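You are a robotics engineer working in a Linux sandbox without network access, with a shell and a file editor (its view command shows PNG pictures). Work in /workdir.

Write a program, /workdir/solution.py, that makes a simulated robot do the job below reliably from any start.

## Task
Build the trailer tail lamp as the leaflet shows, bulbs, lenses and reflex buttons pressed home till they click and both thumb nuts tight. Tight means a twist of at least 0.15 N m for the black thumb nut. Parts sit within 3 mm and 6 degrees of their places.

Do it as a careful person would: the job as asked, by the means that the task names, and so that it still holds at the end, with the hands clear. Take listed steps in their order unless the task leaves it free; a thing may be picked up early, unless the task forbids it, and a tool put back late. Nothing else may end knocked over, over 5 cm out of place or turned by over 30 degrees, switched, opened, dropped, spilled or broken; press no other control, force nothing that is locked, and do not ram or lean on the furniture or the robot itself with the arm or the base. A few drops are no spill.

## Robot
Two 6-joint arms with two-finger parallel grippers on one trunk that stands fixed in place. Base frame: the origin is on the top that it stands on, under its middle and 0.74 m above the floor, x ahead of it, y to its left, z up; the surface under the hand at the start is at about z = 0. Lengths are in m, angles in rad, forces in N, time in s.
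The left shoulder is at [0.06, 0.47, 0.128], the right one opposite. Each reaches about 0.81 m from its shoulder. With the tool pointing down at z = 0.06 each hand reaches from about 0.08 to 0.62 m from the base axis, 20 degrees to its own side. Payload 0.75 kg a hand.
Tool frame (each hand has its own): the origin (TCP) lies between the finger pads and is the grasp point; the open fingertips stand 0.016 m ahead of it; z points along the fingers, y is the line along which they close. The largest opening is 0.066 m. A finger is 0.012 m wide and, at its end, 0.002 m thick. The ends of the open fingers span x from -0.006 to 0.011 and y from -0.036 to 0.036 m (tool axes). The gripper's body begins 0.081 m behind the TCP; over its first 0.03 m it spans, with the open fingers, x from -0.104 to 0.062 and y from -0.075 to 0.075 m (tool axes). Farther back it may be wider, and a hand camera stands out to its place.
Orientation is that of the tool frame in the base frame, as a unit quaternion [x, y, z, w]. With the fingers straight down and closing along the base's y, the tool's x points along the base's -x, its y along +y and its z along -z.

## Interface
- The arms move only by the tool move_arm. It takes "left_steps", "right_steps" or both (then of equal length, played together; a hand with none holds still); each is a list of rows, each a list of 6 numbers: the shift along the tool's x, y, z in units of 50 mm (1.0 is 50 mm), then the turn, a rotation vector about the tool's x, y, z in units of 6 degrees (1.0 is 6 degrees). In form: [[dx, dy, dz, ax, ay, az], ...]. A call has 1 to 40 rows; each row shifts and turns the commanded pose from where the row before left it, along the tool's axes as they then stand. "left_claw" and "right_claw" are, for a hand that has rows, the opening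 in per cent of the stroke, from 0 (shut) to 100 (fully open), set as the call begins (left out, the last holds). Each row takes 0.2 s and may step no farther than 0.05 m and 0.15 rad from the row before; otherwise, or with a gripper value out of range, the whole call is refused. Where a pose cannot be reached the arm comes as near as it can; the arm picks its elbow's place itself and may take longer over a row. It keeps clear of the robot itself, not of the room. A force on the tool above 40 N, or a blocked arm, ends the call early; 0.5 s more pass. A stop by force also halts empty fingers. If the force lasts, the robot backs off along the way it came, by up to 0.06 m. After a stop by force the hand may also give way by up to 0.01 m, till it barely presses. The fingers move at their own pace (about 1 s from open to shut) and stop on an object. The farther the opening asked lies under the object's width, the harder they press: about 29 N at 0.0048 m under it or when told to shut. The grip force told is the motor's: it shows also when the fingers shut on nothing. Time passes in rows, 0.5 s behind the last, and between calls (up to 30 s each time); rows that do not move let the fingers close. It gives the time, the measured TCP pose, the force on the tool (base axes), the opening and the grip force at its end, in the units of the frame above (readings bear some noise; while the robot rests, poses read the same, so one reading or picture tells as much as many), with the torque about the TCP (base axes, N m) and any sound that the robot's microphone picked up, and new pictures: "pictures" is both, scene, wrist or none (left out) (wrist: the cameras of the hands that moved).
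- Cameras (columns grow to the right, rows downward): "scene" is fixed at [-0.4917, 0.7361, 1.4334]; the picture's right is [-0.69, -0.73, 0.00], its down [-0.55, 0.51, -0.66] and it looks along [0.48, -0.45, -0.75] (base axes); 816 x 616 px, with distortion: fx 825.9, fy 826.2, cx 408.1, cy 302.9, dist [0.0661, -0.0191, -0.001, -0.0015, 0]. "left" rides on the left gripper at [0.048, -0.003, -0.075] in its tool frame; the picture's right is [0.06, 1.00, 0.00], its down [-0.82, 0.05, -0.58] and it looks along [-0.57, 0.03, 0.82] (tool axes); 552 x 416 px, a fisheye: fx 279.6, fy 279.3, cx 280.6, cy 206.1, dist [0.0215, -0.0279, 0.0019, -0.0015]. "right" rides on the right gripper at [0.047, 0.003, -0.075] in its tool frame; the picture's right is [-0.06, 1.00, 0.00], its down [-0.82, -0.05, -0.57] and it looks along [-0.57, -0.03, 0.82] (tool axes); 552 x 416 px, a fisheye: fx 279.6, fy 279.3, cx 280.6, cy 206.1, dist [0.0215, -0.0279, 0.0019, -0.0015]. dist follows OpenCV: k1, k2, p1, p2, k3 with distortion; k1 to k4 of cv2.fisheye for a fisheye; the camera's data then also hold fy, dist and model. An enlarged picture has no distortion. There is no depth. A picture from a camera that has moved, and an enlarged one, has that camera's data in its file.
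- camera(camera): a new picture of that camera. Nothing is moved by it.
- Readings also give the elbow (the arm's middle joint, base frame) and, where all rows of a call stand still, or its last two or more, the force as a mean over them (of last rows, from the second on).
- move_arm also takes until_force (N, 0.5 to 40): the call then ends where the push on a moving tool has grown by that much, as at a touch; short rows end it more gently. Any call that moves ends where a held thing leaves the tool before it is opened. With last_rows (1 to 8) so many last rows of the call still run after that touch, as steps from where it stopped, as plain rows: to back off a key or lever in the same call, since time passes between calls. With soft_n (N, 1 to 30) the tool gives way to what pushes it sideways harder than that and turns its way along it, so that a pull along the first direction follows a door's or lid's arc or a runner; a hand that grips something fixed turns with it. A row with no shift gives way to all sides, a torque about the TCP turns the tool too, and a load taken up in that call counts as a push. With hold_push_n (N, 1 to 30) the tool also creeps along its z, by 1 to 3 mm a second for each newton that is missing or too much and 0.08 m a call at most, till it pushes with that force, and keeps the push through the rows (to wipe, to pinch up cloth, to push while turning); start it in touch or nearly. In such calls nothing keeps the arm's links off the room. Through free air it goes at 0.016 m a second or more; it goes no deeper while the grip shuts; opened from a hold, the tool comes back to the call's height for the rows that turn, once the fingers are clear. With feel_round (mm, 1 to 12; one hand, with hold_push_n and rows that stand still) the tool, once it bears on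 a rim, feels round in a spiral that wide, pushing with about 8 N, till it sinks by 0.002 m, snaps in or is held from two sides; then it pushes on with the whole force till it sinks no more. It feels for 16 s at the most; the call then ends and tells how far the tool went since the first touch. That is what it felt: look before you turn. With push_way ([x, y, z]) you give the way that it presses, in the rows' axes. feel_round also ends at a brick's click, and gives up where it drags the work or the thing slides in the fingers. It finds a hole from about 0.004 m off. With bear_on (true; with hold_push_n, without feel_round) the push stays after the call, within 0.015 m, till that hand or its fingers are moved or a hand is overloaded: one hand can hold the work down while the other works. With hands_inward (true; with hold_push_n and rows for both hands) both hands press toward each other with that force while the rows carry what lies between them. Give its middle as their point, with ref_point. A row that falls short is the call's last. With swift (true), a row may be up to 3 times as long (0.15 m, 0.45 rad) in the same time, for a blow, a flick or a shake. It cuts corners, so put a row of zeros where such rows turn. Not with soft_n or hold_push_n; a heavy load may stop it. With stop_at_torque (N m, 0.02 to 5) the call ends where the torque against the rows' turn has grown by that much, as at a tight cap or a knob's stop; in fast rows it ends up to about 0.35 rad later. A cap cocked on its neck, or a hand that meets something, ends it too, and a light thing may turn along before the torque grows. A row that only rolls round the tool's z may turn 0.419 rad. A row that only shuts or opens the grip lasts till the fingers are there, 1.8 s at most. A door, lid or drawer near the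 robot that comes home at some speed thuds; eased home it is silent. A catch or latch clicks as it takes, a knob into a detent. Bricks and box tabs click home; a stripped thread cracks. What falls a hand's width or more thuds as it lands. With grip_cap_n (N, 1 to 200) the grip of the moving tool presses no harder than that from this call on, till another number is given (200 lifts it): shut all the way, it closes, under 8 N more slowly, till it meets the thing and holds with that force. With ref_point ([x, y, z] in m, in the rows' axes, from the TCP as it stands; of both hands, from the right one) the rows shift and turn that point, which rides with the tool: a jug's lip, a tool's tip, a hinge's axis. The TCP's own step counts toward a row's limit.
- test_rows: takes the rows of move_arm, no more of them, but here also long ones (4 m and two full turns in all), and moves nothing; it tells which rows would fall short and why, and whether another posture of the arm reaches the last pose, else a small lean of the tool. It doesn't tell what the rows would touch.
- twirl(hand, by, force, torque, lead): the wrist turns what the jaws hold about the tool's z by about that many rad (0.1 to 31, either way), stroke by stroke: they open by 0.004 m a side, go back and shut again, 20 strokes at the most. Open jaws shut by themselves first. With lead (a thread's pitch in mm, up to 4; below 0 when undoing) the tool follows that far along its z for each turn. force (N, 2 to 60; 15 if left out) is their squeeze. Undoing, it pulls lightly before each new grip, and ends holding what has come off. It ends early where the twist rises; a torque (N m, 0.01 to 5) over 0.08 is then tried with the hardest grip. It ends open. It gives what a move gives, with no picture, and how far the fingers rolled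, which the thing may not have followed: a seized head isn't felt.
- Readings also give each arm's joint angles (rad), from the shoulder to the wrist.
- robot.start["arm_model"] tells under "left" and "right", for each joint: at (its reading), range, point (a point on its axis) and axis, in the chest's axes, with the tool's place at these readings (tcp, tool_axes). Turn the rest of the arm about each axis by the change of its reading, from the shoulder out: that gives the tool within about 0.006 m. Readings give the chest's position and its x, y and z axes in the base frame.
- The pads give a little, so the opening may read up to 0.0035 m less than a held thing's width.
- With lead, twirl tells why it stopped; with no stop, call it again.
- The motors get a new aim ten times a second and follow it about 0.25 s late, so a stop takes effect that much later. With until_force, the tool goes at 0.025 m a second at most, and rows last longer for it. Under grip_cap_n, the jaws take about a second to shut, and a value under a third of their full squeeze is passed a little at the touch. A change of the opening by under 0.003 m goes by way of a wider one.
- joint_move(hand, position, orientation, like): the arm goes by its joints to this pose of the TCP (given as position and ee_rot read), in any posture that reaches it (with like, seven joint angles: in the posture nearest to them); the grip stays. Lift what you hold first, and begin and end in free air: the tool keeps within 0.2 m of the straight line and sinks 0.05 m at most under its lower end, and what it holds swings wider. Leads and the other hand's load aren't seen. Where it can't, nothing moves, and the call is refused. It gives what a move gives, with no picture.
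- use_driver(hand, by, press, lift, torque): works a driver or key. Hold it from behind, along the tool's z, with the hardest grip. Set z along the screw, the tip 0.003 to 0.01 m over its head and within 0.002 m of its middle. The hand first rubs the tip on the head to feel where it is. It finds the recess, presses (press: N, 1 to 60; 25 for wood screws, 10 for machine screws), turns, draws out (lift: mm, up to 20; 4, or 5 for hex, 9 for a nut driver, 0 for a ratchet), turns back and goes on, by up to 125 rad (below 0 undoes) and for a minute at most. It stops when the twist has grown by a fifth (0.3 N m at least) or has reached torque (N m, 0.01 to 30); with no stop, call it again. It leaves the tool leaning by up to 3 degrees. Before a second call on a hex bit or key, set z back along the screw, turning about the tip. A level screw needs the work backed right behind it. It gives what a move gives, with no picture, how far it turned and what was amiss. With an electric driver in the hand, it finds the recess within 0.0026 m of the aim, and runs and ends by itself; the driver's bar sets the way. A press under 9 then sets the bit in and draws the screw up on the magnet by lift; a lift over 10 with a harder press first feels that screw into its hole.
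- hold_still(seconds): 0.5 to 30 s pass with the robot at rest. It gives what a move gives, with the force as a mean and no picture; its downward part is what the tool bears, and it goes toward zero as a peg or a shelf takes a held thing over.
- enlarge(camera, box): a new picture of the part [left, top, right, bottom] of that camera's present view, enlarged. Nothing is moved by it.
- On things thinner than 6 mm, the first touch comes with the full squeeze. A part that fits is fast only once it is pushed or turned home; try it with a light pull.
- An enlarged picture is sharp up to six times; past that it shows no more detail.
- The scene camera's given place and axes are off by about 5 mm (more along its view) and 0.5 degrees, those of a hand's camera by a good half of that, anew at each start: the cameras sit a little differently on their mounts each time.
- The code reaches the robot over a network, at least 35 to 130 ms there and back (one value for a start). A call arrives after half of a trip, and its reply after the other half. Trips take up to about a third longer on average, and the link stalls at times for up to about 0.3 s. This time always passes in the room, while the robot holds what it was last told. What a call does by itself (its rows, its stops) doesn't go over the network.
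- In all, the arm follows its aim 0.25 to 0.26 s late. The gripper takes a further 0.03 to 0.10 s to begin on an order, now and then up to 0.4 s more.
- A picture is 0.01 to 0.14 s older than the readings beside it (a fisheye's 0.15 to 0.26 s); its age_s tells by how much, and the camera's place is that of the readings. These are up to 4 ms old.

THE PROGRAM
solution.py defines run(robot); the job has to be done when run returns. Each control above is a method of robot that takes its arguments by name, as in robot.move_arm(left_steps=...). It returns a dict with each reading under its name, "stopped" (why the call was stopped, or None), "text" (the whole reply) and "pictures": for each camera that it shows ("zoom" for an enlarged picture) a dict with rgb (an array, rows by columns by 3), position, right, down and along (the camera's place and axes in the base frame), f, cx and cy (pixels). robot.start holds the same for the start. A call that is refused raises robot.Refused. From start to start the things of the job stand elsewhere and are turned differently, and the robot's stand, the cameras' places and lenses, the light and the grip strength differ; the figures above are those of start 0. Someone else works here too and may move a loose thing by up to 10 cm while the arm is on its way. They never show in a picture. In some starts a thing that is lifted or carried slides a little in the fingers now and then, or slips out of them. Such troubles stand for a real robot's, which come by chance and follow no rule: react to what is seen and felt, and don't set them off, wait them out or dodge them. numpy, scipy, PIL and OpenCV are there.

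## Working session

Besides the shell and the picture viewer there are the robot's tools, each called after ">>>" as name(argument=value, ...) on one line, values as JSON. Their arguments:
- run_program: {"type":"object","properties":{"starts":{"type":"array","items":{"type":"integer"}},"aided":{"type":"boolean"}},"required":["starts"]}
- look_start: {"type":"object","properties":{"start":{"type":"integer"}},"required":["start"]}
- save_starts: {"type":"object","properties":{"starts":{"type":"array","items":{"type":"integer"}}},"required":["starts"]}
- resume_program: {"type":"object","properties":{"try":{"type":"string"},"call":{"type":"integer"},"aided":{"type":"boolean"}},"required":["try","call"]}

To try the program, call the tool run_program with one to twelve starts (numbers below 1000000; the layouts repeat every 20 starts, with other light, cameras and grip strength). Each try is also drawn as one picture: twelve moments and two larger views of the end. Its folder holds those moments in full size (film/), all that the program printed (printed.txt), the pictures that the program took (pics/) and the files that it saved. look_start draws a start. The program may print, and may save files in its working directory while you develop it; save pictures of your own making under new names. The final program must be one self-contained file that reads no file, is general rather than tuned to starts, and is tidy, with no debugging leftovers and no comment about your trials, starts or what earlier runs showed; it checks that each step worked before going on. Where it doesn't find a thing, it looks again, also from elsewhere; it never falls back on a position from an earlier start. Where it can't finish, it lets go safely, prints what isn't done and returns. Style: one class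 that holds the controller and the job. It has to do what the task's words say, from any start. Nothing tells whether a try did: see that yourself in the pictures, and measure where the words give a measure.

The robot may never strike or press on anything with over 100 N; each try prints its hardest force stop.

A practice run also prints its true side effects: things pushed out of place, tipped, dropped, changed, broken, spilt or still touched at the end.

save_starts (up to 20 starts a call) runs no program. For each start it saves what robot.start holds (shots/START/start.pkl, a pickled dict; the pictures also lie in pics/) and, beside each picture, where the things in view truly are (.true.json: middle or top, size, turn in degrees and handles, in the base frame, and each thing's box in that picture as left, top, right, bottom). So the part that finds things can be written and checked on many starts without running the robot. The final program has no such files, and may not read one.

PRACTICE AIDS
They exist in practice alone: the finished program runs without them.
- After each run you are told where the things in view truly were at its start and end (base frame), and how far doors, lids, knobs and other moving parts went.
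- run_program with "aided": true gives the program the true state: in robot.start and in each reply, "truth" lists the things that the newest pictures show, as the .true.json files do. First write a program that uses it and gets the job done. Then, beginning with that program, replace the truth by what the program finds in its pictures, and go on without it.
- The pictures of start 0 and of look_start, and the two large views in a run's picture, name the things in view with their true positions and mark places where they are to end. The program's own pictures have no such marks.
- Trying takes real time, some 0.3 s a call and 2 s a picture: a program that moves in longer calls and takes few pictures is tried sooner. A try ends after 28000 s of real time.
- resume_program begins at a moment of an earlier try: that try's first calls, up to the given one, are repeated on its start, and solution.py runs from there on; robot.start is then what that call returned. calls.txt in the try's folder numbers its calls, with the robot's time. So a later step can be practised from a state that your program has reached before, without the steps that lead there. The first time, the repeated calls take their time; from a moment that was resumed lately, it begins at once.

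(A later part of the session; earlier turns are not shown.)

>>> run_program(starts=[80,81,82,83,84,85,86,87,88,89,90,91])

```text
start 80: the program ran to its end; ended at 1562 s after 1008 calls; force stops 0; side effects: none; picture: runs/040_start80/film.png
truly, at the start (base frame, m): silver reflector bowl middle [0.381, 0.308, 0.019], turned -125.0 degrees; silver reflector bowl middle [0.521, -0.067, 0.019], turned 47.0 degrees; silver reflector bowl middle [0.553, 0.242, 0.015], turned 81.0 degrees; lamp bezel middle [0.275, -0.085, 0.023], turned -90.0 degrees; orange bulb middle [0.522, 0.122, 0.028], turned 124.0 degrees; amber lens middle [0.649, -0.346, 0.022], turned 99.0 degrees; red bulb middle [0.24, 0.153, 0.028], turned 104.0 degrees; red lens middle [0.371, -0.415, 0.031], turned 117.0 degrees; white bulb middle [0.274, 0.196, 0.028], turned -52.0 degrees; frosted white lens middle [0.386, -0.318, 0.031], turned 91.0 degrees; black thumb nut middle [0.537, -0.137, 0.017], turned -7.0 degrees; red reflex button middle [0.265, 0.083, 0.019], turned -86.0 degrees; black thumb nut middle [0.533, -0.308, 0.017], turned 116.0 degrees; red reflex button middle [0.304, 0.274, 0.019], turned -81.0 degrees; tail lamp housing middle [0.4, -0.085, 0.032], turned -90.0 degrees; tail lamp job board middle [0.375, -0.085, 0.011], turned -90.0 degrees
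truly, at the end (base frame, m): lamp bezel middle [0.425, -0.084, 0.039], turned -90.0 degrees; amber lens middle [0.424, -0.012, 0.055], turned 139.0 degrees; red lens middle [0.425, -0.084, 0.055], turned 160.0 degrees; frosted white lens middle [0.426, -0.156, 0.055], turned 103.0 degrees; black thumb nut middle [0.423, 0.037, 0.049], turned -71.0 degrees; red reflex button middle [0.36, 0.031, 0.028], turned -66.0 degrees; black thumb nut middle [0.426, -0.205, 0.049], turned 81.0 degrees; red reflex button middle [0.362, -0.201, 0.028], turned -119.0 degrees
Trouble: the bulb is no longer where it was.
The lamp is built.

start 81: the program ran to its end; ended at 1391 s after 902 calls; force stops 0; side effects: none; picture: runs/040_start81/film.png
truly, at the start (base frame, m): silver reflector bowl middle [0.547, 0.272, 0.017], turned -133.0 degrees; silver reflector bowl middle [0.303, 0.127, 0.019], turned 33.0 degrees; silver reflector bowl middle [0.291, 0.235, 0.019], turned 175.0 degrees; lamp bezel middle [0.275, -0.085, 0.023], turned -90.0 degrees; orange bulb middle [0.587, 0.2, 0.019], turned -28.0 degrees; amber lens middle [0.321, -0.428, 0.031], turned 113.0 degrees; red bulb middle [0.395, 0.218, 0.028], turned 14.0 degrees; red lens middle [0.381, -0.331, 0.031], turned -178.0 degrees; white bulb middle [0.558, 0.05, 0.016], turned -102.0 degrees; frosted white lens middle [0.297, -0.341, 0.031], turned -32.0 degrees; black thumb nut middle [0.55, -0.351, 0.009], turned 126.0 degrees; red reflex button middle [0.2, 0.095, 0.01], turned 120.0 degrees; black thumb nut middle [0.27, -0.265, 0.017], turned -151.0 degrees; red reflex button middle [0.382, 0.336, 0.01], turned 121.0 degrees; tail lamp housing middle [0.4, -0.085, 0.032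], turned -90.0 degrees; tail lamp job board middle [0.375, -0.085, 0.011], turned -90.0 degrees
truly, at the end (base frame, m): lamp bezel middle [0.424, -0.086, 0.039], turned -90.0 degrees; amber lens middle [0.424, -0.013, 0.055], turned -158.0 degrees; red lens middle [0.425, -0.085, 0.055], turned -152.0 degrees; frosted white lens middle [0.425, -0.157, 0.055], turned -21.0 degrees; black thumb nut middle [0.424, 0.036, 0.049], turned 139.0 degrees; red reflex button middle [0.362, -0.202, 0.028], turned 6.0 degrees; black thumb nut middle [0.426, -0.206, 0.049], turned 160.0 degrees; red reflex button middle [0.36, 0.03, 0.028], turned 159.0 degrees
The lamp is built.

start 82: the program ran to its end; ended at 1547 s after 939 calls; force stops 0; side effects: none; picture: runs/040_start82/film.png
truly, at the start (base frame, m): silver reflector bowl middle [0.222, 0.148, 0.019], turned 153.0 degrees; silver reflector bowl middle [0.381, 0.356, 0.019], turned 176.0 degrees; silver reflector bowl middle [0.454, -0.097, 0.019], turned 79.0 degrees; lamp bezel middle [0.225, -0.035, 0.023], turned -90.0 degrees; orange bulb middle [0.516, 0.358, 0.009], turned 90.0 degrees; amber lens middle [0.351, -0.406, 0.031], turned -90.0 degrees; red bulb middle [0.323, 0.178, 0.028], turned 121.0 degrees; red lens middle [0.358, -0.274, 0.031], turned 91.0 degrees; white bulb middle [0.553, 0.226, 0.019], turned -171.0 degrees; frosted white lens middle [0.459, 0.001, 0.031], turned 2.0 degrees; black thumb nut middle [0.242, -0.216, 0.017], turned -34.0 degrees; red reflex button middle [0.416, 0.176, 0.019], turned 5.0 degrees; black thumb nut middle [0.417, -0.207, 0.017], turned -98.0 degrees; red reflex button middle [0.331, 0.277, 0.019], turned -160.0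 degrees; tail lamp housing middle [0.35, -0.035, 0.032], turned -90.0 degrees; tail lamp job board middle [0.325, -0.035, 0.011], turned -90.0 degrees
truly, at the end (base frame, m): lamp bezel middle [0.374, -0.036, 0.039], turned -90.0 degrees; amber lens middle [0.374, 0.037, 0.055], turned -6.0 degrees; red lens middle [0.375, -0.035, 0.055], turned 104.0 degrees; frosted white lens middle [0.375, -0.107, 0.055], turned -3.0 degrees; black thumb nut middle [0.374, 0.086, 0.049], turned -110.0 degrees; red reflex button middle [0.31, 0.081, 0.028], turned 5.0 degrees; black thumb nut middle [0.375, -0.156, 0.049], turned 169.0 degrees; red reflex button middle [0.311, -0.151, 0.028], turned -137.0 degrees; green grease pot middle [0.315, 0.905, 0.028], turned -90.0 degrees
The lamp is built.

start 83: the program ran to its end; ended at 1294 s after 849 calls; force stops 0; side effects: none; picture: runs/040_start83/film.png
truly, at the start (base frame, m): silver reflector bowl middle [0.181, 0.281, 0.019], turned 92.0 degrees; silver reflector bowl middle [0.38, 0.272, 0.019], turned -17.0 degrees; silver reflector bowl middle [0.271, 0.396, 0.019], turned -145.0 degrees; lamp bezel middle [0.225, 0.015, 0.023], turned -90.0 degrees; orange bulb middle [0.447, 0.192, 0.028], turned 1.0 degrees; amber lens middle [0.242, -0.186, 0.031], turned -128.0 degrees; red bulb middle [0.489, 0.426, 0.019], turned -77.0 degrees; red lens middle [0.367, -0.357, 0.031], turned 99.0 degrees; white bulb middle [0.396, 0.199, 0.028], turned 95.0 degrees; frosted white lens middle [0.441, -0.182, 0.031], turned -77.0 degrees; black thumb nut middle [0.477, -0.117, 0.017], turned -95.0 degrees; red reflex button middle [0.485, 0.33, 0.019], turned -22.0 degrees; black thumb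 nut middle [0.311, -0.162, 0.017], turned -96.0 degrees; red reflex button middle [0.15, 0.193, 0.01], turned 14.0 degrees; tail lamp housing middle [0.35, 0.015, 0.032], turned -90.0 degrees; tail lamp job board middle [0.325, 0.015, 0.011], turned -90.0 degrees
truly, at the end (base frame, m): lamp bezel middle [0.374, 0.015, 0.039], turned -90.0 degrees; amber lens middle [0.375, 0.087, 0.055], turned -111.0 degrees; red lens middle [0.375, 0.015, 0.055], turned 134.0 degrees; frosted white lens middle [0.375, -0.057, 0.055], turned -66.0 degrees; black thumb nut middle [0.375, 0.136, 0.049], turned 178.0 degrees; red reflex button middle [0.311, 0.131, 0.028], turned -42.0 degrees; black thumb nut middle [0.376, -0.106, 0.049], turned -136.0 degrees; red reflex button middle [0.312, -0.101, 0.028], turned -170.0 degrees
Trouble: the bowl is no longer where it was.
The lamp is built.

start 84: the program ran to its end; ended at 1380 s after 916 calls; force stops 0; side effects: none; picture: runs/040_start84/film.png
truly, at the start (base frame, m): silver reflector bowl middle [0.489, 0.332, 0.019], turned -136.0 degrees; silver reflector bowl middle [0.206, 0.274, 0.019], turned -47.0 degrees; silver reflector bowl middle [0.459, 0.035, 0.019], turned 88.0 degrees; lamp bezel middle [0.225, -0.035, 0.023], turned -90.0 degrees; orange bulb middle [0.171, 0.12, 0.028], turned 72.0 degrees; amber lens middle [0.35, -0.378, 0.031], turned -86.0 degrees; red bulb middle [0.456, 0.137, 0.028], turned -153.0 degrees; red lens middle [0.618, -0.353, 0.022], turned 62.0 degrees; white bulb middle [0.433, 0.298, 0.028], turned -141.0 degrees; frosted white lens middle [0.39, -0.286, 0.031], turned -4.0 degrees; black thumb nut middle [0.217, -0.21, 0.017], turned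 54.0 degrees; red reflex button middle [0.272, 0.335, 0.019], turned -78.0 degrees; black thumb nut middle [0.477, -0.149, 0.017], turned -118.0 degrees; red reflex button middle [0.365, 0.258, 0.019], turned -158.0 degrees; tail lamp housing middle [0.35, -0.035, 0.032], turned -90.0 degrees; tail lamp job board middle [0.325, -0.035, 0.011], turned -90.0 degrees
truly, at the end (base frame, m): lamp bezel middle [0.375, -0.036, 0.039], turned -90.0 degrees; amber lens middle [0.375, 0.037, 0.055], turned -63.0 degrees; red lens middle [0.375, -0.035, 0.055], turned 104.0 degrees; frosted white lens middle [0.375, -0.107, 0.055], turned 21.0 degrees; black thumb nut middle [0.375, -0.156, 0.049], turned -61.0 degrees; red reflex button middle [0.311, 0.08, 0.028], turned -77.0 degrees; black thumb nut middle [0.375, 0.086, 0.049], turned 163.0 degrees; red reflex button middle [0.311, -0.152, 0.028], turned 53.0 degrees
The lamp is built.

start 85: the program ran to its end; ended at 1260 s after 799 calls; force stops 0; side effects: none; picture: runs/040_start85/film.png
truly, at the start (base frame, m): silver reflector bowl middle [0.346, 0.296, 0.019], turned -8.0 degrees; silver reflector bowl middle [0.151, 0.272, 0.019], turned -150.0 degrees; silver reflector bowl middle [0.43, 0.196, 0.019], turned -5.0 degrees; lamp bezel middle [0.175, 0.015, 0.023], turned -90.0 degrees; orange bulb middle [0.277, 0.253, 0.028], turned -73.0 degrees; amber lens middle [0.19, -0.215, 0.031], turned -177.0 degrees; red bulb middle [0.145, 0.212, 0.028], turned -95.0 degrees; red lens middle [0.264, -0.23, 0.031], turned 76.0 degrees; white bulb middle [0.365, 0.41, 0.028], turned -23.0 degrees; frosted white lens middle [0.234, -0.319, 0.031], turned -175.0 degrees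; black thumb nut middle [0.098, -0.078, 0.009], turned 38.0 degrees; red reflex button middle [0.255, 0.371, 0.019], turned -26.0 degrees; black thumb nut middle [0.427, -0.102, 0.017], turned -179.0 degrees; red reflex button middle [0.423, 0.424, 0.01], turned -79.0 degrees; tail lamp housing middle [0.3, 0.015, 0.032], turned -90.0 degrees; tail lamp job board middle [0.275, 0.015, 0.011], turned -90.0 degrees
truly, at the end (base frame, m): lamp bezel middle [0.324, 0.014, 0.039], turned -90.0 degrees; amber lens middle [0.325, 0.087, 0.055], turned 106.0 degrees; red lens middle [0.325, 0.015, 0.055], turned 82.0 degrees; frosted white lens middle [0.325, -0.057, 0.055], turned -162.0 degrees; black thumb nut middle [0.324, 0.136, 0.049], turned -72.0 degrees; red reflex button middle [0.261, -0.101, 0.028], turned 153.0 degrees; black thumb nut middle [0.325, -0.106, 0.049], turned 150.0 degrees; red reflex button middle [0.26, 0.131, 0.028], turned -97.0 degrees
Trouble: the nut is no longer where it was.
The lamp is built.

start 86: the program ran to its end; ended at 1357 s after 827 calls; force stops 0; side effects: none; picture: runs/040_start86/film.png
truly, at the start (base frame, m): silver reflector bowl middle [0.141, 0.226, 0.019], turned -24.0 degrees; silver reflector bowl middle [0.437, 0.382, 0.019], turned -112.0 degrees; silver reflector bowl middle [0.295, 0.428, 0.015], turned 7.0 degrees; lamp bezel middle [0.175, 0.015, 0.023], turned -90.0 degrees; orange bulb middle [0.388, 0.404, 0.028], turned -176.0 degrees; amber lens middle [0.237, -0.301, 0.031], turned 80.0 degrees; red bulb middle [0.336, 0.258, 0.028], turned -60.0 degrees; red lens middle [0.329, -0.353, 0.031], turned -43.0 degrees; white bulb middle [0.233, 0.298, 0.028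], turned -101.0 degrees; frosted white lens middle [0.416, -0.129, 0.031], turned 158.0 degrees; black thumb nut middle [0.202, -0.167, 0.017], turned -46.0 degrees; red reflex button middle [0.431, 0.314, 0.019], turned -23.0 degrees; black thumb nut middle [0.522, -0.243, 0.008], turned 42.0 degrees; red reflex button middle [0.202, 0.357, 0.019], turned -101.0 degrees; tail lamp housing middle [0.3, 0.015, 0.032], turned -90.0 degrees; tail lamp job board middle [0.275, 0.015, 0.011], turned -90.0 degrees
truly, at the end (base frame, m): lamp bezel middle [0.325, 0.014, 0.039], turned -90.0 degrees; amber lens middle [0.324, 0.086, 0.055], turned -167.0 degrees; red lens middle [0.325, 0.014, 0.055], turned -4.0 degrees; frosted white lens middle [0.325, -0.058, 0.055], turned 170.0 degrees; black thumb nut middle [0.325, -0.107, 0.049], turned -109.0 degrees; red reflex button middle [0.26, 0.13, 0.028], turned -41.0 degrees; black thumb nut middle [0.324, 0.135, 0.049], turned 121.0 degrees; red reflex button middle [0.261, -0.102, 0.028], turned 91.0 degrees
The lamp is built.

start 87: the program ran to its end; ended at 1571 s after 982 calls; force stops 0; side effects: none; picture: runs/040_start87/film.png
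truly, at the start (base frame, m): silver reflector bowl middle [0.336, 0.254, 0.019], turned 14.0 degrees; silver reflector bowl middle [0.266, 0.125, 0.019], turned -16.0 degrees; silver reflector bowl middle [0.55, 0.188, 0.016], turned 9.0 degrees; lamp bezel middle [0.275, -0.085, 0.023], turned -90.0 degrees; orange bulb middle [0.462, 0.25, 0.028], turned -165.0 degrees; amber lens middle [0.483, -0.458, 0.031], turned 177.0 degrees; red bulb middle [0.413, 0.307, 0.028], turned 108.0 degrees; red lens middle [0.356, -0.435, 0.031], turned 179.0 degrees; white bulb middle [0.411, 0.086, 0.028], turned -167.0 degrees; frosted white lens middle [0.262, -0.275, 0.031], turned 5.0 degrees; black thumb nut middle [0.507, -0.337, 0.017], turned -50.0 degrees; red reflex button middle [0.252, 0.199, 0.019], turned 87.0 degrees; black thumb nut middle [0.202, -0.12, 0.012], turned -16.0 degrees; red reflex button middle [0.569, 0.265, 0.01], turned 165.0 degrees; tail lamp housing middle [0.4, -0.085, 0.032], turned -90.0 degrees; tail lamp job board middle [0.375, -0.085, 0.011], turned -90.0 degrees
truly, at the end (base frame, m): lamp bezel middle [0.424, -0.085, 0.039], turned -90.0 degrees; amber lens middle [0.424, -0.013, 0.055], turned -139.0 degrees; red lens middle [0.424, -0.085, 0.055], turned -138.0 degrees; frosted white lens middle [0.424, -0.157, 0.055], turned -1.0 degrees; black thumb nut middle [0.424, -0.206, 0.049], turned -60.0 degrees; red reflex button middle [0.359, 0.031, 0.028], turned 98.0 degrees; black thumb nut middle [0.423, 0.036, 0.049], turned 100.0 degrees; red reflex button middle [0.36, -0.201, 0.028], turned 104.0 degrees
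Trouble: the bowl is no longer where it was.
Trouble: the fingers do not get round the nut.
The lamp is built.

start 88: the program ran to its end; ended at 1409 s after 921 calls; force stops 0; side effects: none; picture: runs/040_start88/film.png
truly, at the start (base frame, m): silver reflector bowl middle [0.276, 0.339, 0.019], turned 56.0 degrees; silver reflector bowl middle [0.463, 0.129, 0.019], turned 14.0 degrees; silver reflector bowl middle [0.393, 0.156, 0.019], turned -112.0 degrees; lamp bezel middle [0.225, -0.035, 0.023], turned -90.0 degrees; orange bulb middle [0.375, 0.364, 0.028], turned 118.0 degrees; amber lens middle [0.203, -0.233, 0.031], turned 174.0 degrees; red bulb middle [0.328, 0.435, 0.019], turned -174.0 degrees; red lens middle [0.432, -0.359, 0.031], turned -151.0 degrees; white bulb middle [0.257, 0.193, 0.028], turned -175.0 degrees; frosted white lens middle [0.285, -0.477, 0.022], turned 154.0 degrees; black thumb nut middle [0.503, -0.303, 0.008], turned -150.0 degrees; red reflex button middle [0.311, 0.158, 0.019], turned 92.0 degrees; black thumb nut middle [0.444, -0.127, 0.017], turned -93.0 degrees; red reflex button middle [0.376, 0.289, 0.019], turned -81.0 degrees; tail lamp housing middle [0.35, -0.035, 0.032], turned -90.0 degrees; tail lamp job board middle [0.325, -0.035, 0.011], turned -90.0 degrees
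truly, at the end (base frame, m): lamp bezel middle [0.374, -0.036, 0.039], turned -90.0 degrees; amber lens middle [0.374, 0.037, 0.055], turned 111.0 degrees; red lens middle [0.374, -0.035, 0.055], turned -140.0 degrees; frosted white lens middle [0.375, -0.107, 0.055], turned -155.0 degrees; black thumb nut middle [0.373, 0.086, 0.049], turned -176.0 degrees; red reflex button middle [0.31, 0.081, 0.028], turned 82.0 degrees; black thumb nut middle [0.375, -0.156, 0.049], turned -100.0 degrees; red reflex button middle [0.311, -0.151, 0.028], turned -153.0 degrees
Trouble: the lens is no longer where it was.
The lamp is built.

start 89: the program ran to its end; ended at 1489 s after 956 calls; force stops 0; side effects: none; picture: runs/040_start89/film.png
truly, at the start (base frame, m): silver reflector bowl middle [0.315, 0.355, 0.019], turned 73.0 degrees; silver reflector bowl middle [0.213, 0.271, 0.019], turned 170.0 degrees; silver reflector bowl middle [0.417, 0.352, 0.019], turned -158.0 degrees; lamp bezel middle [0.225, 0.015, 0.023], turned -90.0 degrees; orange bulb middle [0.507, -0.072, 0.016], turned 54.0 degrees; amber lens middle [0.29, -0.338, 0.031], turned 152.0 degrees; red bulb middle [0.218, 0.382, 0.028], turned 83.0 degrees; red lens middle [0.397, -0.394, 0.029], turned 91.0 degrees; white bulb middle [0.3, 0.203, 0.028], turned -160.0 degrees; frosted white lens middle [0.463, 0.126, 0.031], turned 39.0 degrees; black thumb nut middle [0.397, -0.316, 0.017], turned 98.0 degrees; red reflex button middle [0.299, 0.432, 0.01], turned 168.0 degrees; black thumb nut middle [0.462, -0.147, 0.017], turned -116.0 degrees; red reflex button middle [0.51, 0.363, 0.01], turned -146.0 degrees; tail lamp housing middle [0.35, 0.015, 0.032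], turned -90.0 degrees; tail lamp job board middle [0.325, 0.015, 0.011], turned -90.0 degrees
truly, at the end (base frame, m): lamp bezel middle [0.374, 0.016, 0.039], turned -90.0 degrees; amber lens middle [0.374, 0.087, 0.055], turned -97.0 degrees; red lens middle [0.374, 0.015, 0.055], turned -141.0 degrees; frosted white lens middle [0.374, -0.057, 0.055], turned 25.0 degrees; black thumb nut middle [0.374, -0.106, 0.049], turned 32.0 degrees; red reflex button middle [0.31, -0.101, 0.028], turned 38.0 degrees; black thumb nut middle [0.374, 0.136, 0.049], turned -154.0 degrees; red reflex button middle [0.31, 0.131, 0.028], turned -178.0 degrees
The lamp is built.

start 90: the program ran to its end; ended at 2023 s after 1343 calls; force stops 0; side effects: none; picture: runs/040_start90/film.png
truly, at the start (base frame, m): silver reflector bowl middle [0.261, 0.261, 0.019], turned -16.0 degrees; silver reflector bowl middle [0.549, 0.284, 0.016], turned -178.0 degrees; silver reflector bowl middle [0.249, 0.113, 0.019], turned -31.0 degrees; lamp bezel middle [0.275, -0.085, 0.023], turned -90.0 degrees; orange bulb middle [0.35, 0.177, 0.028], turned 68.0 degrees; amber lens middle [0.375, -0.437, 0.031], turned 167.0 degrees; red bulb middle [0.394, 0.08, 0.028], turned 11.0 degrees; red lens middle [0.489, -0.501, 0.027], turned 32.0 degrees; white bulb middle [0.317, 0.293, 0.028], turned -9.0 degrees; frosted white lens middle [0.416, -0.276, 0.031], turned -122.0 degrees; black thumb nut middle [0.552, -0.347, 0.009], turned 116.0 degrees; red reflex button middle [0.529, 0.118, 0.019], turned -157.0 degrees; black thumb nut middle [0.512, -0.14, 0.017], turned -140.0 degrees; red reflex button middle [0.423, 0.297, 0.019], turned -166.0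 degrees; tail lamp housing middle [0.4, -0.085, 0.032], turned -90.0 degrees; tail lamp job board middle [0.375, -0.085, 0.011], turned -90.0 degrees
truly, at the end (base frame, m): silver reflector bowl middle [0.425, -0.157, 0.043], turned -71.0 degrees; silver reflector bowl middle [0.424, -0.012, 0.043], turned 138.0 degrees; silver reflector bowl middle [0.424, -0.085, 0.043], turned -55.0 degrees; lamp bezel middle [0.423, -0.085, 0.039], turned -90.0 degrees; orange bulb middle [0.424, -0.013, 0.052], turned 69.0 degrees; amber lens middle [0.424, -0.013, 0.055], turned -148.0 degrees; red bulb middle [0.424, -0.085, 0.052], turned 0.0 degrees; red lens middle [0.424, -0.085, 0.055], turned 146.0 degrees; frosted white lens middle [0.424, -0.157, 0.055], turned -112.0 degrees; black thumb nut middle [0.552, -0.347, 0.009], turned 116.0 degrees; red reflex button middle [0.529, 0.118, 0.019], turned -157.0 degrees; black thumb nut middle [0.512, -0.14, 0.017], turned -140.0 degrees; red reflex button middle [0.423, 0.297, 0.019], turned -166.0 degrees; green grease pot middle [0.365, 0.855, 0.028], turned -90.0 degrees; spares board middle [0.26, 0.895, 0.005], turned -90.0 degrees
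Trouble: the bowl is no longer where it was.
Trouble: the nut is no longer where it was.
Trouble: no nut can be taken.
Trouble: no nut can be taken.
Trouble: no nut can be taken.
Trouble: no nut can be taken.
Trouble: no nut can be taken.
Trouble: no nut can be taken.
Trouble: no nut can be taken.
Trouble: no nut can be taken.
Trouble: no nut can be taken.
Trouble: no nut can be taken.
Trouble: no nut can be taken.
Trouble: no nut can be taken.
Trouble: no nut can be taken.
Trouble: no nut can be taken.
Trouble: no nut can be taken.
Trouble: no nut can be taken.
Trouble: no nut can be taken.
Trouble: no nut can be taken.
Trouble: no nut can be taken.
Not done: left nut, right nut, left button, right button.

start 91: the program ran to its end; ended at 1455 s after 891 calls; force stops 0; side effects: none; picture: runs/040_start91/film.png
truly, at the start (base frame, m): silver reflector bowl middle [0.546, 0.218, 0.017], turned -138.0 degrees; silver reflector bowl middle [0.244, 0.266, 0.019], turned -86.0 degrees; silver reflector bowl middle [0.241, 0.201, 0.019], turned 12.0 degrees; lamp bezel middle [0.275, -0.085, 0.023], turned -90.0 degrees; orange bulb middle [0.286, 0.088, 0.028], turned -66.0 degrees; amber lens middle [0.457, -0.518, 0.022], turned -95.0 degrees; red bulb middle [0.423, 0.298, 0.028], turned 17.0 degrees; red lens middle [0.25, -0.275, 0.031], turned 13.0 degrees; white bulb middle [0.213, -0.064, 0.028], turned -68.0 degrees; frosted white lens middle [0.52, -0.038, 0.031], turned -24.0 degrees; black thumb nut middle [0.307, -0.379, 0.017], turned 5.0 degrees; red reflex button middle [0.379, 0.327, 0.01], turned -85.0 degrees; black thumb nut middle [0.358, -0.266, 0.017], turned 135.0 degrees; red reflex button middle [0.429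, 0.166, 0.019], turned 101.0 degrees; tail lamp housing middle [0.4, -0.085, 0.032], turned -90.0 degrees; tail lamp job board middle [0.375, -0.085, 0.011], turned -90.0 degrees
truly, at the end (base frame, m): lamp bezel middle [0.424, -0.086, 0.039], turned -90.0 degrees; amber lens middle [0.424, -0.013, 0.055], turned -42.0 degrees; red lens middle [0.424, -0.085, 0.055], turned 21.0 degrees; frosted white lens middle [0.424, -0.157, 0.055], turned -40.0 degrees; black thumb nut middle [0.423, 0.036, 0.049], turned -131.0 degrees; red reflex button middle [0.36, -0.201, 0.028], turned -132.0 degrees; black thumb nut middle [0.424, -0.206, 0.049], turned 66.0 degrees; red reflex button middle [0.359, 0.031, 0.028], turned 104.0 degrees
The lamp is built.
```

```bash
cd /workdir; md5sum solution.py dev/v1.py; ls runs/040_start90 runs/040_start90/film; ls runs/040_start90/pics | grep -v json | wc -l; ls runs/040_start90/pics | grep -v json | tail -150 | tr '\n' ' '; echo; sed -n '520,600p' runs/040_start90/calls.txt | tr '\n' ';'
```

```text
9dce6d4de46f3d9375215163021aaddb  solution.py
9dce6d4de46f3d9375215163021aaddb  dev/v1.py
runs/040_start90:
calls.txt
film
film.png
pics
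printed.txt
solution.py

runs/040_start90/film:
00_0s.png
01_51s.png
02_87s.png
03_183s.png
04_302s.png
05_448s.png
06_705s.png
07_923s.png
08_1168s.png
09_1439s.png
10_1682s.png
11_2023s.png
365
483_zoom.png 486_zoom.png 489_zoom.png 492_zoom.png 495_zoom.png 498_zoom.png 502_zoom.png 505_zoom.png 510_zoom.png 513_zoom.png 518_zoom.png 526_left.png 527_zoom.png 540_zoom.png 545_zoom.png 548_zoom.png 555_zoom.png 564_right.png 565_zoom.png 577_zoom.png 582_zoom.png 585_zoom.png 590_zoom.png 593_left.png 596_left.png 600_left.png 603_left.png 606_left.png 609_left.png 612_zoom.png 615_zoom.png 618_left.png 621_left.png 624_left.png 627_left.png 630_left.png 634_left.png 637_left.png 640_left.png 643_left.png 646_left.png 649_left.png 652_left.png 657_right.png 660_right.png 663_right.png 666_right.png 669_right.png 673_right.png 676_right.png 679_right.png 682_right.png 685_right.png 688_right.png 691_right.png 694_zoom.png 697_zoom.png 700_zoom.png 704_zoom.png 707_zoom.png 710_zoom.png 715_left.png 718_left.png 721_left.png 724_left.png 727_left.png 730_left.png 733_left.png 736_left.png 739_left.png 742_left.png 746_left.png 749_left.png 754_right.png 757_right.png 760_right.png 763_right.png 766_right.png 769_right.png 772_right.png 775_right.png 778_right.png 781_right.png 784_right.png 787_right.png 793_zoom.png 796_zoom.png 799_zoom.png 802_zoom.png 805_zoom.png 808_zoom.png 811_zoom.png 814_zoom.png 819_zoom.png 822_zoom.png 825_zoom.png 828_zoom.png 832_zoom.png 835_zoom.png 838_zoom.png 841_zoom.png 844_zoom.png 847_zoom.png 850_zoom.png 853_zoom.png 856_zoom.png 859_zoom.png 864_left.png 867_left.png 870_left.png 873_left.png 877_left.png 880_left.png 883_left.png 886_left.png 889_left.png 892_left.png 895_left.png 898_left.png 903_right.png 906_right.png 909_right.png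 912_right.png 915_right.png 918_right.png 921_right.png 924_right.png 927_right.png 930_right.png 934_right.png 937_right.png 942_zoom.png 945_zoom.png 948_zoom.png 951_zoom.png 954_zoom.png 957_zoom.png 960_zoom.png 964_zoom.png 969_zoom.png 972_zoom.png 975_zoom.png 978_zoom.png 981_zoom.png 984_zoom.png 987_zoom.png 990_zoom.png 993_zoom.png 996_zoom.png 999_zoom.png 
520 832.3 s move_arm;521 833.3 s move_arm;522 834.3 s move_arm;523 835.3 s move_arm;524 836.0 s move_arm;525 836.9 s move_arm;526 837.7 s move_arm;527 839.0 s move_arm;528 840.6 s move_arm;529 841.7 s hold_still;530 841.7 s enlarge;531 846.0 s move_arm;532 846.8 s joint_move;533 850.6 s move_arm;534 851.6 s hold_still;535 851.7 s enlarge;536 854.9 s move_arm;537 855.9 s hold_still;538 856.0 s enlarge;539 860.3 s move_arm;540 861.7 s move_arm;541 862.8 s move_arm;542 863.8 s hold_still;543 863.9 s enlarge;544 867.3 s move_arm;545 868.4 s hold_still;546 868.4 s camera;547 871.4 s move_arm;548 872.5 s hold_still;549 872.5 s camera;550 875.5 s move_arm;551 876.6 s hold_still;552 876.6 s camera;553 878.6 s move_arm;554 879.7 s hold_still;555 879.7 s camera;556 882.3 s move_arm;557 883.4 s hold_still;558 883.5 s camera;559 885.3 s move_arm;560 886.3 s hold_still;561 886.4 s camera;562 891.4 s move_arm;563 892.4 s hold_still;564 892.5 s enlarge;565 895.7 s move_arm;566 896.7 s hold_still;567 896.8 s enlarge;568 901.6 s move_arm;569 902.6 s hold_still;570 902.7 s camera;571 905.1 s move_arm;572 906.1 s hold_still;573 906.2 s camera;574 910.4 s move_arm;575 911.4 s hold_still;576 911.5 s camera;577 913.3 s move_arm;578 914.4 s hold_still;579 914.4 s camera;580 918.2 s move_arm;581 919.3 s hold_still;582 919.3 s camera;583 923.1 s move_arm;584 924.1 s hold_still;585 924.2 s camera;586 925.8 s move_arm;587 926.9 s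 hold_still;588 926.9 s camera;589 928.7 s move_arm;590 929.8 s hold_still;591 929.8 s camera;592 931.0 s move_arm;593 932.1 s hold_still;594 932.1 s camera;595 933.9 s move_arm;596 935.0 s hold_still;597 935.0 s camera;598 936.2 s move_arm;599 937.3 s hold_still;600 937.4 s camera;
```

View /workdir/runs/040_start90/film.png

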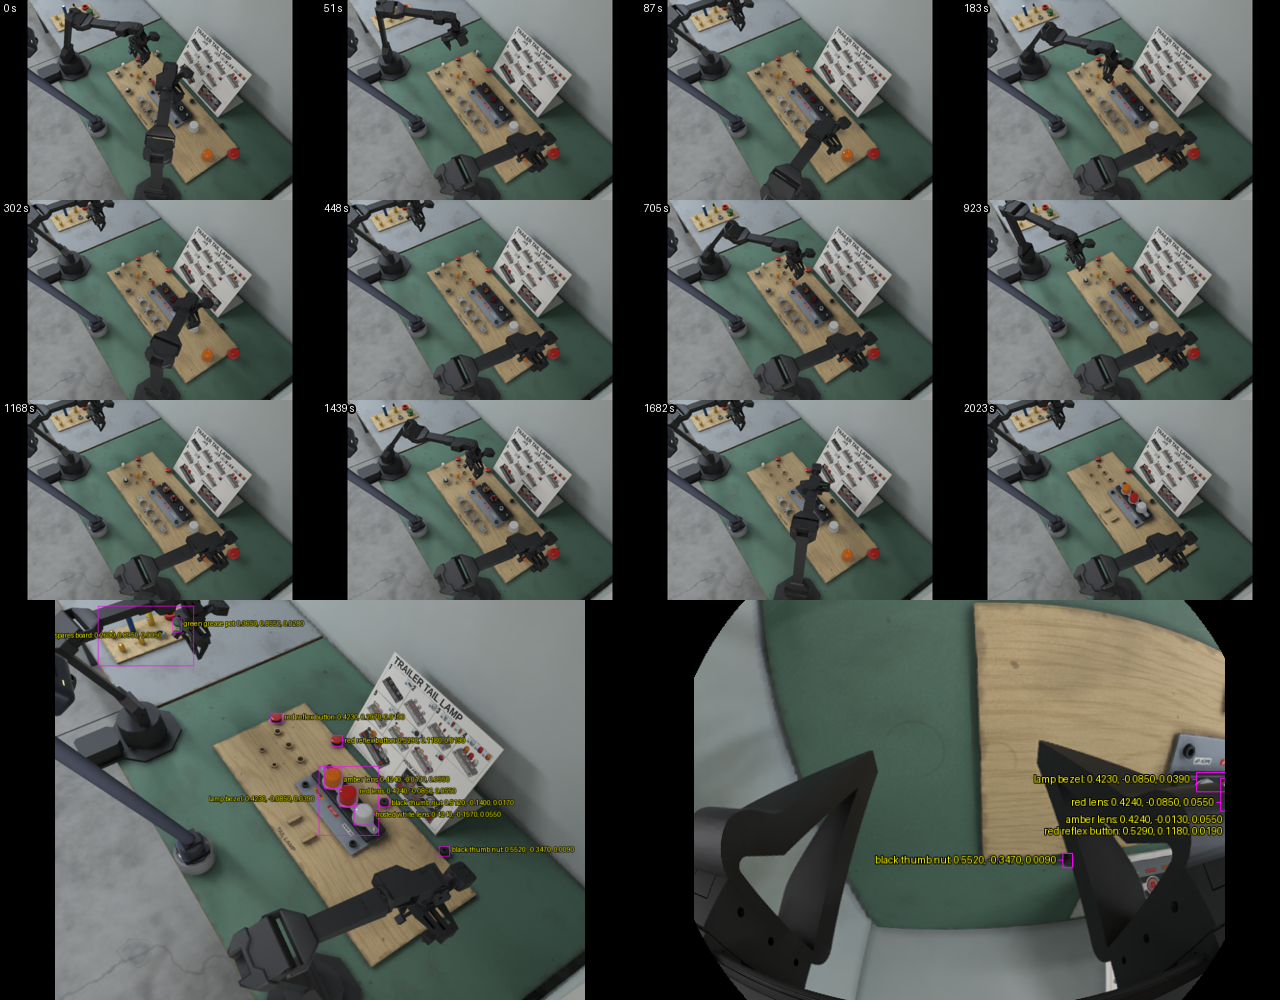

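```bash
cd /workdir; md5sum solution.py dev/lamp.py dev/v1.py; wc -l solution.py; ls runs | tail -20; cat runs/040_start90/printed.txt | head -60; wc -l runs/040_start90/calls.txt; ls runs/040_start90/pics | wc -l
```

```text
9dce6d4de46f3d9375215163021aaddb  solution.py
9dce6d4de46f3d9375215163021aaddb  dev/lamp.py
9dce6d4de46f3d9375215163021aaddb  dev/v1.py
1850 solution.py
037_start1009
037_start1011
037_start1014
037_start1017
037_start1018
037_start1019
038_start62
039_start62
040_start80
040_start81
040_start82
040_start83
040_start84
040_start85
040_start86
040_start87
040_start88
040_start89
040_start90
040_start91
Trouble: the bowl is no longer where it was.
Trouble: the nut is no longer where it was.
Trouble: no nut can be taken.
Trouble: no nut can be taken.
Trouble: no nut can be taken.
Trouble: no nut can be taken.
Trouble: no nut can be taken.
Trouble: no nut can be taken.
Trouble: no nut can be taken.
Trouble: no nut can be taken.
Trouble: no nut can be taken.
Trouble: no nut can be taken.
Trouble: no nut can be taken.
Trouble: no nut can be taken.
Trouble: no nut can be taken.
Trouble: no nut can be taken.
Trouble: no nut can be taken.
Trouble: no nut can be taken.
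Trouble: no nut can be taken.
Trouble: no nut can be taken.
Trouble: no nut can be taken.
Not done: left nut, right nut, left button, right button.
1343 runs/040_start90/calls.txt
730
```

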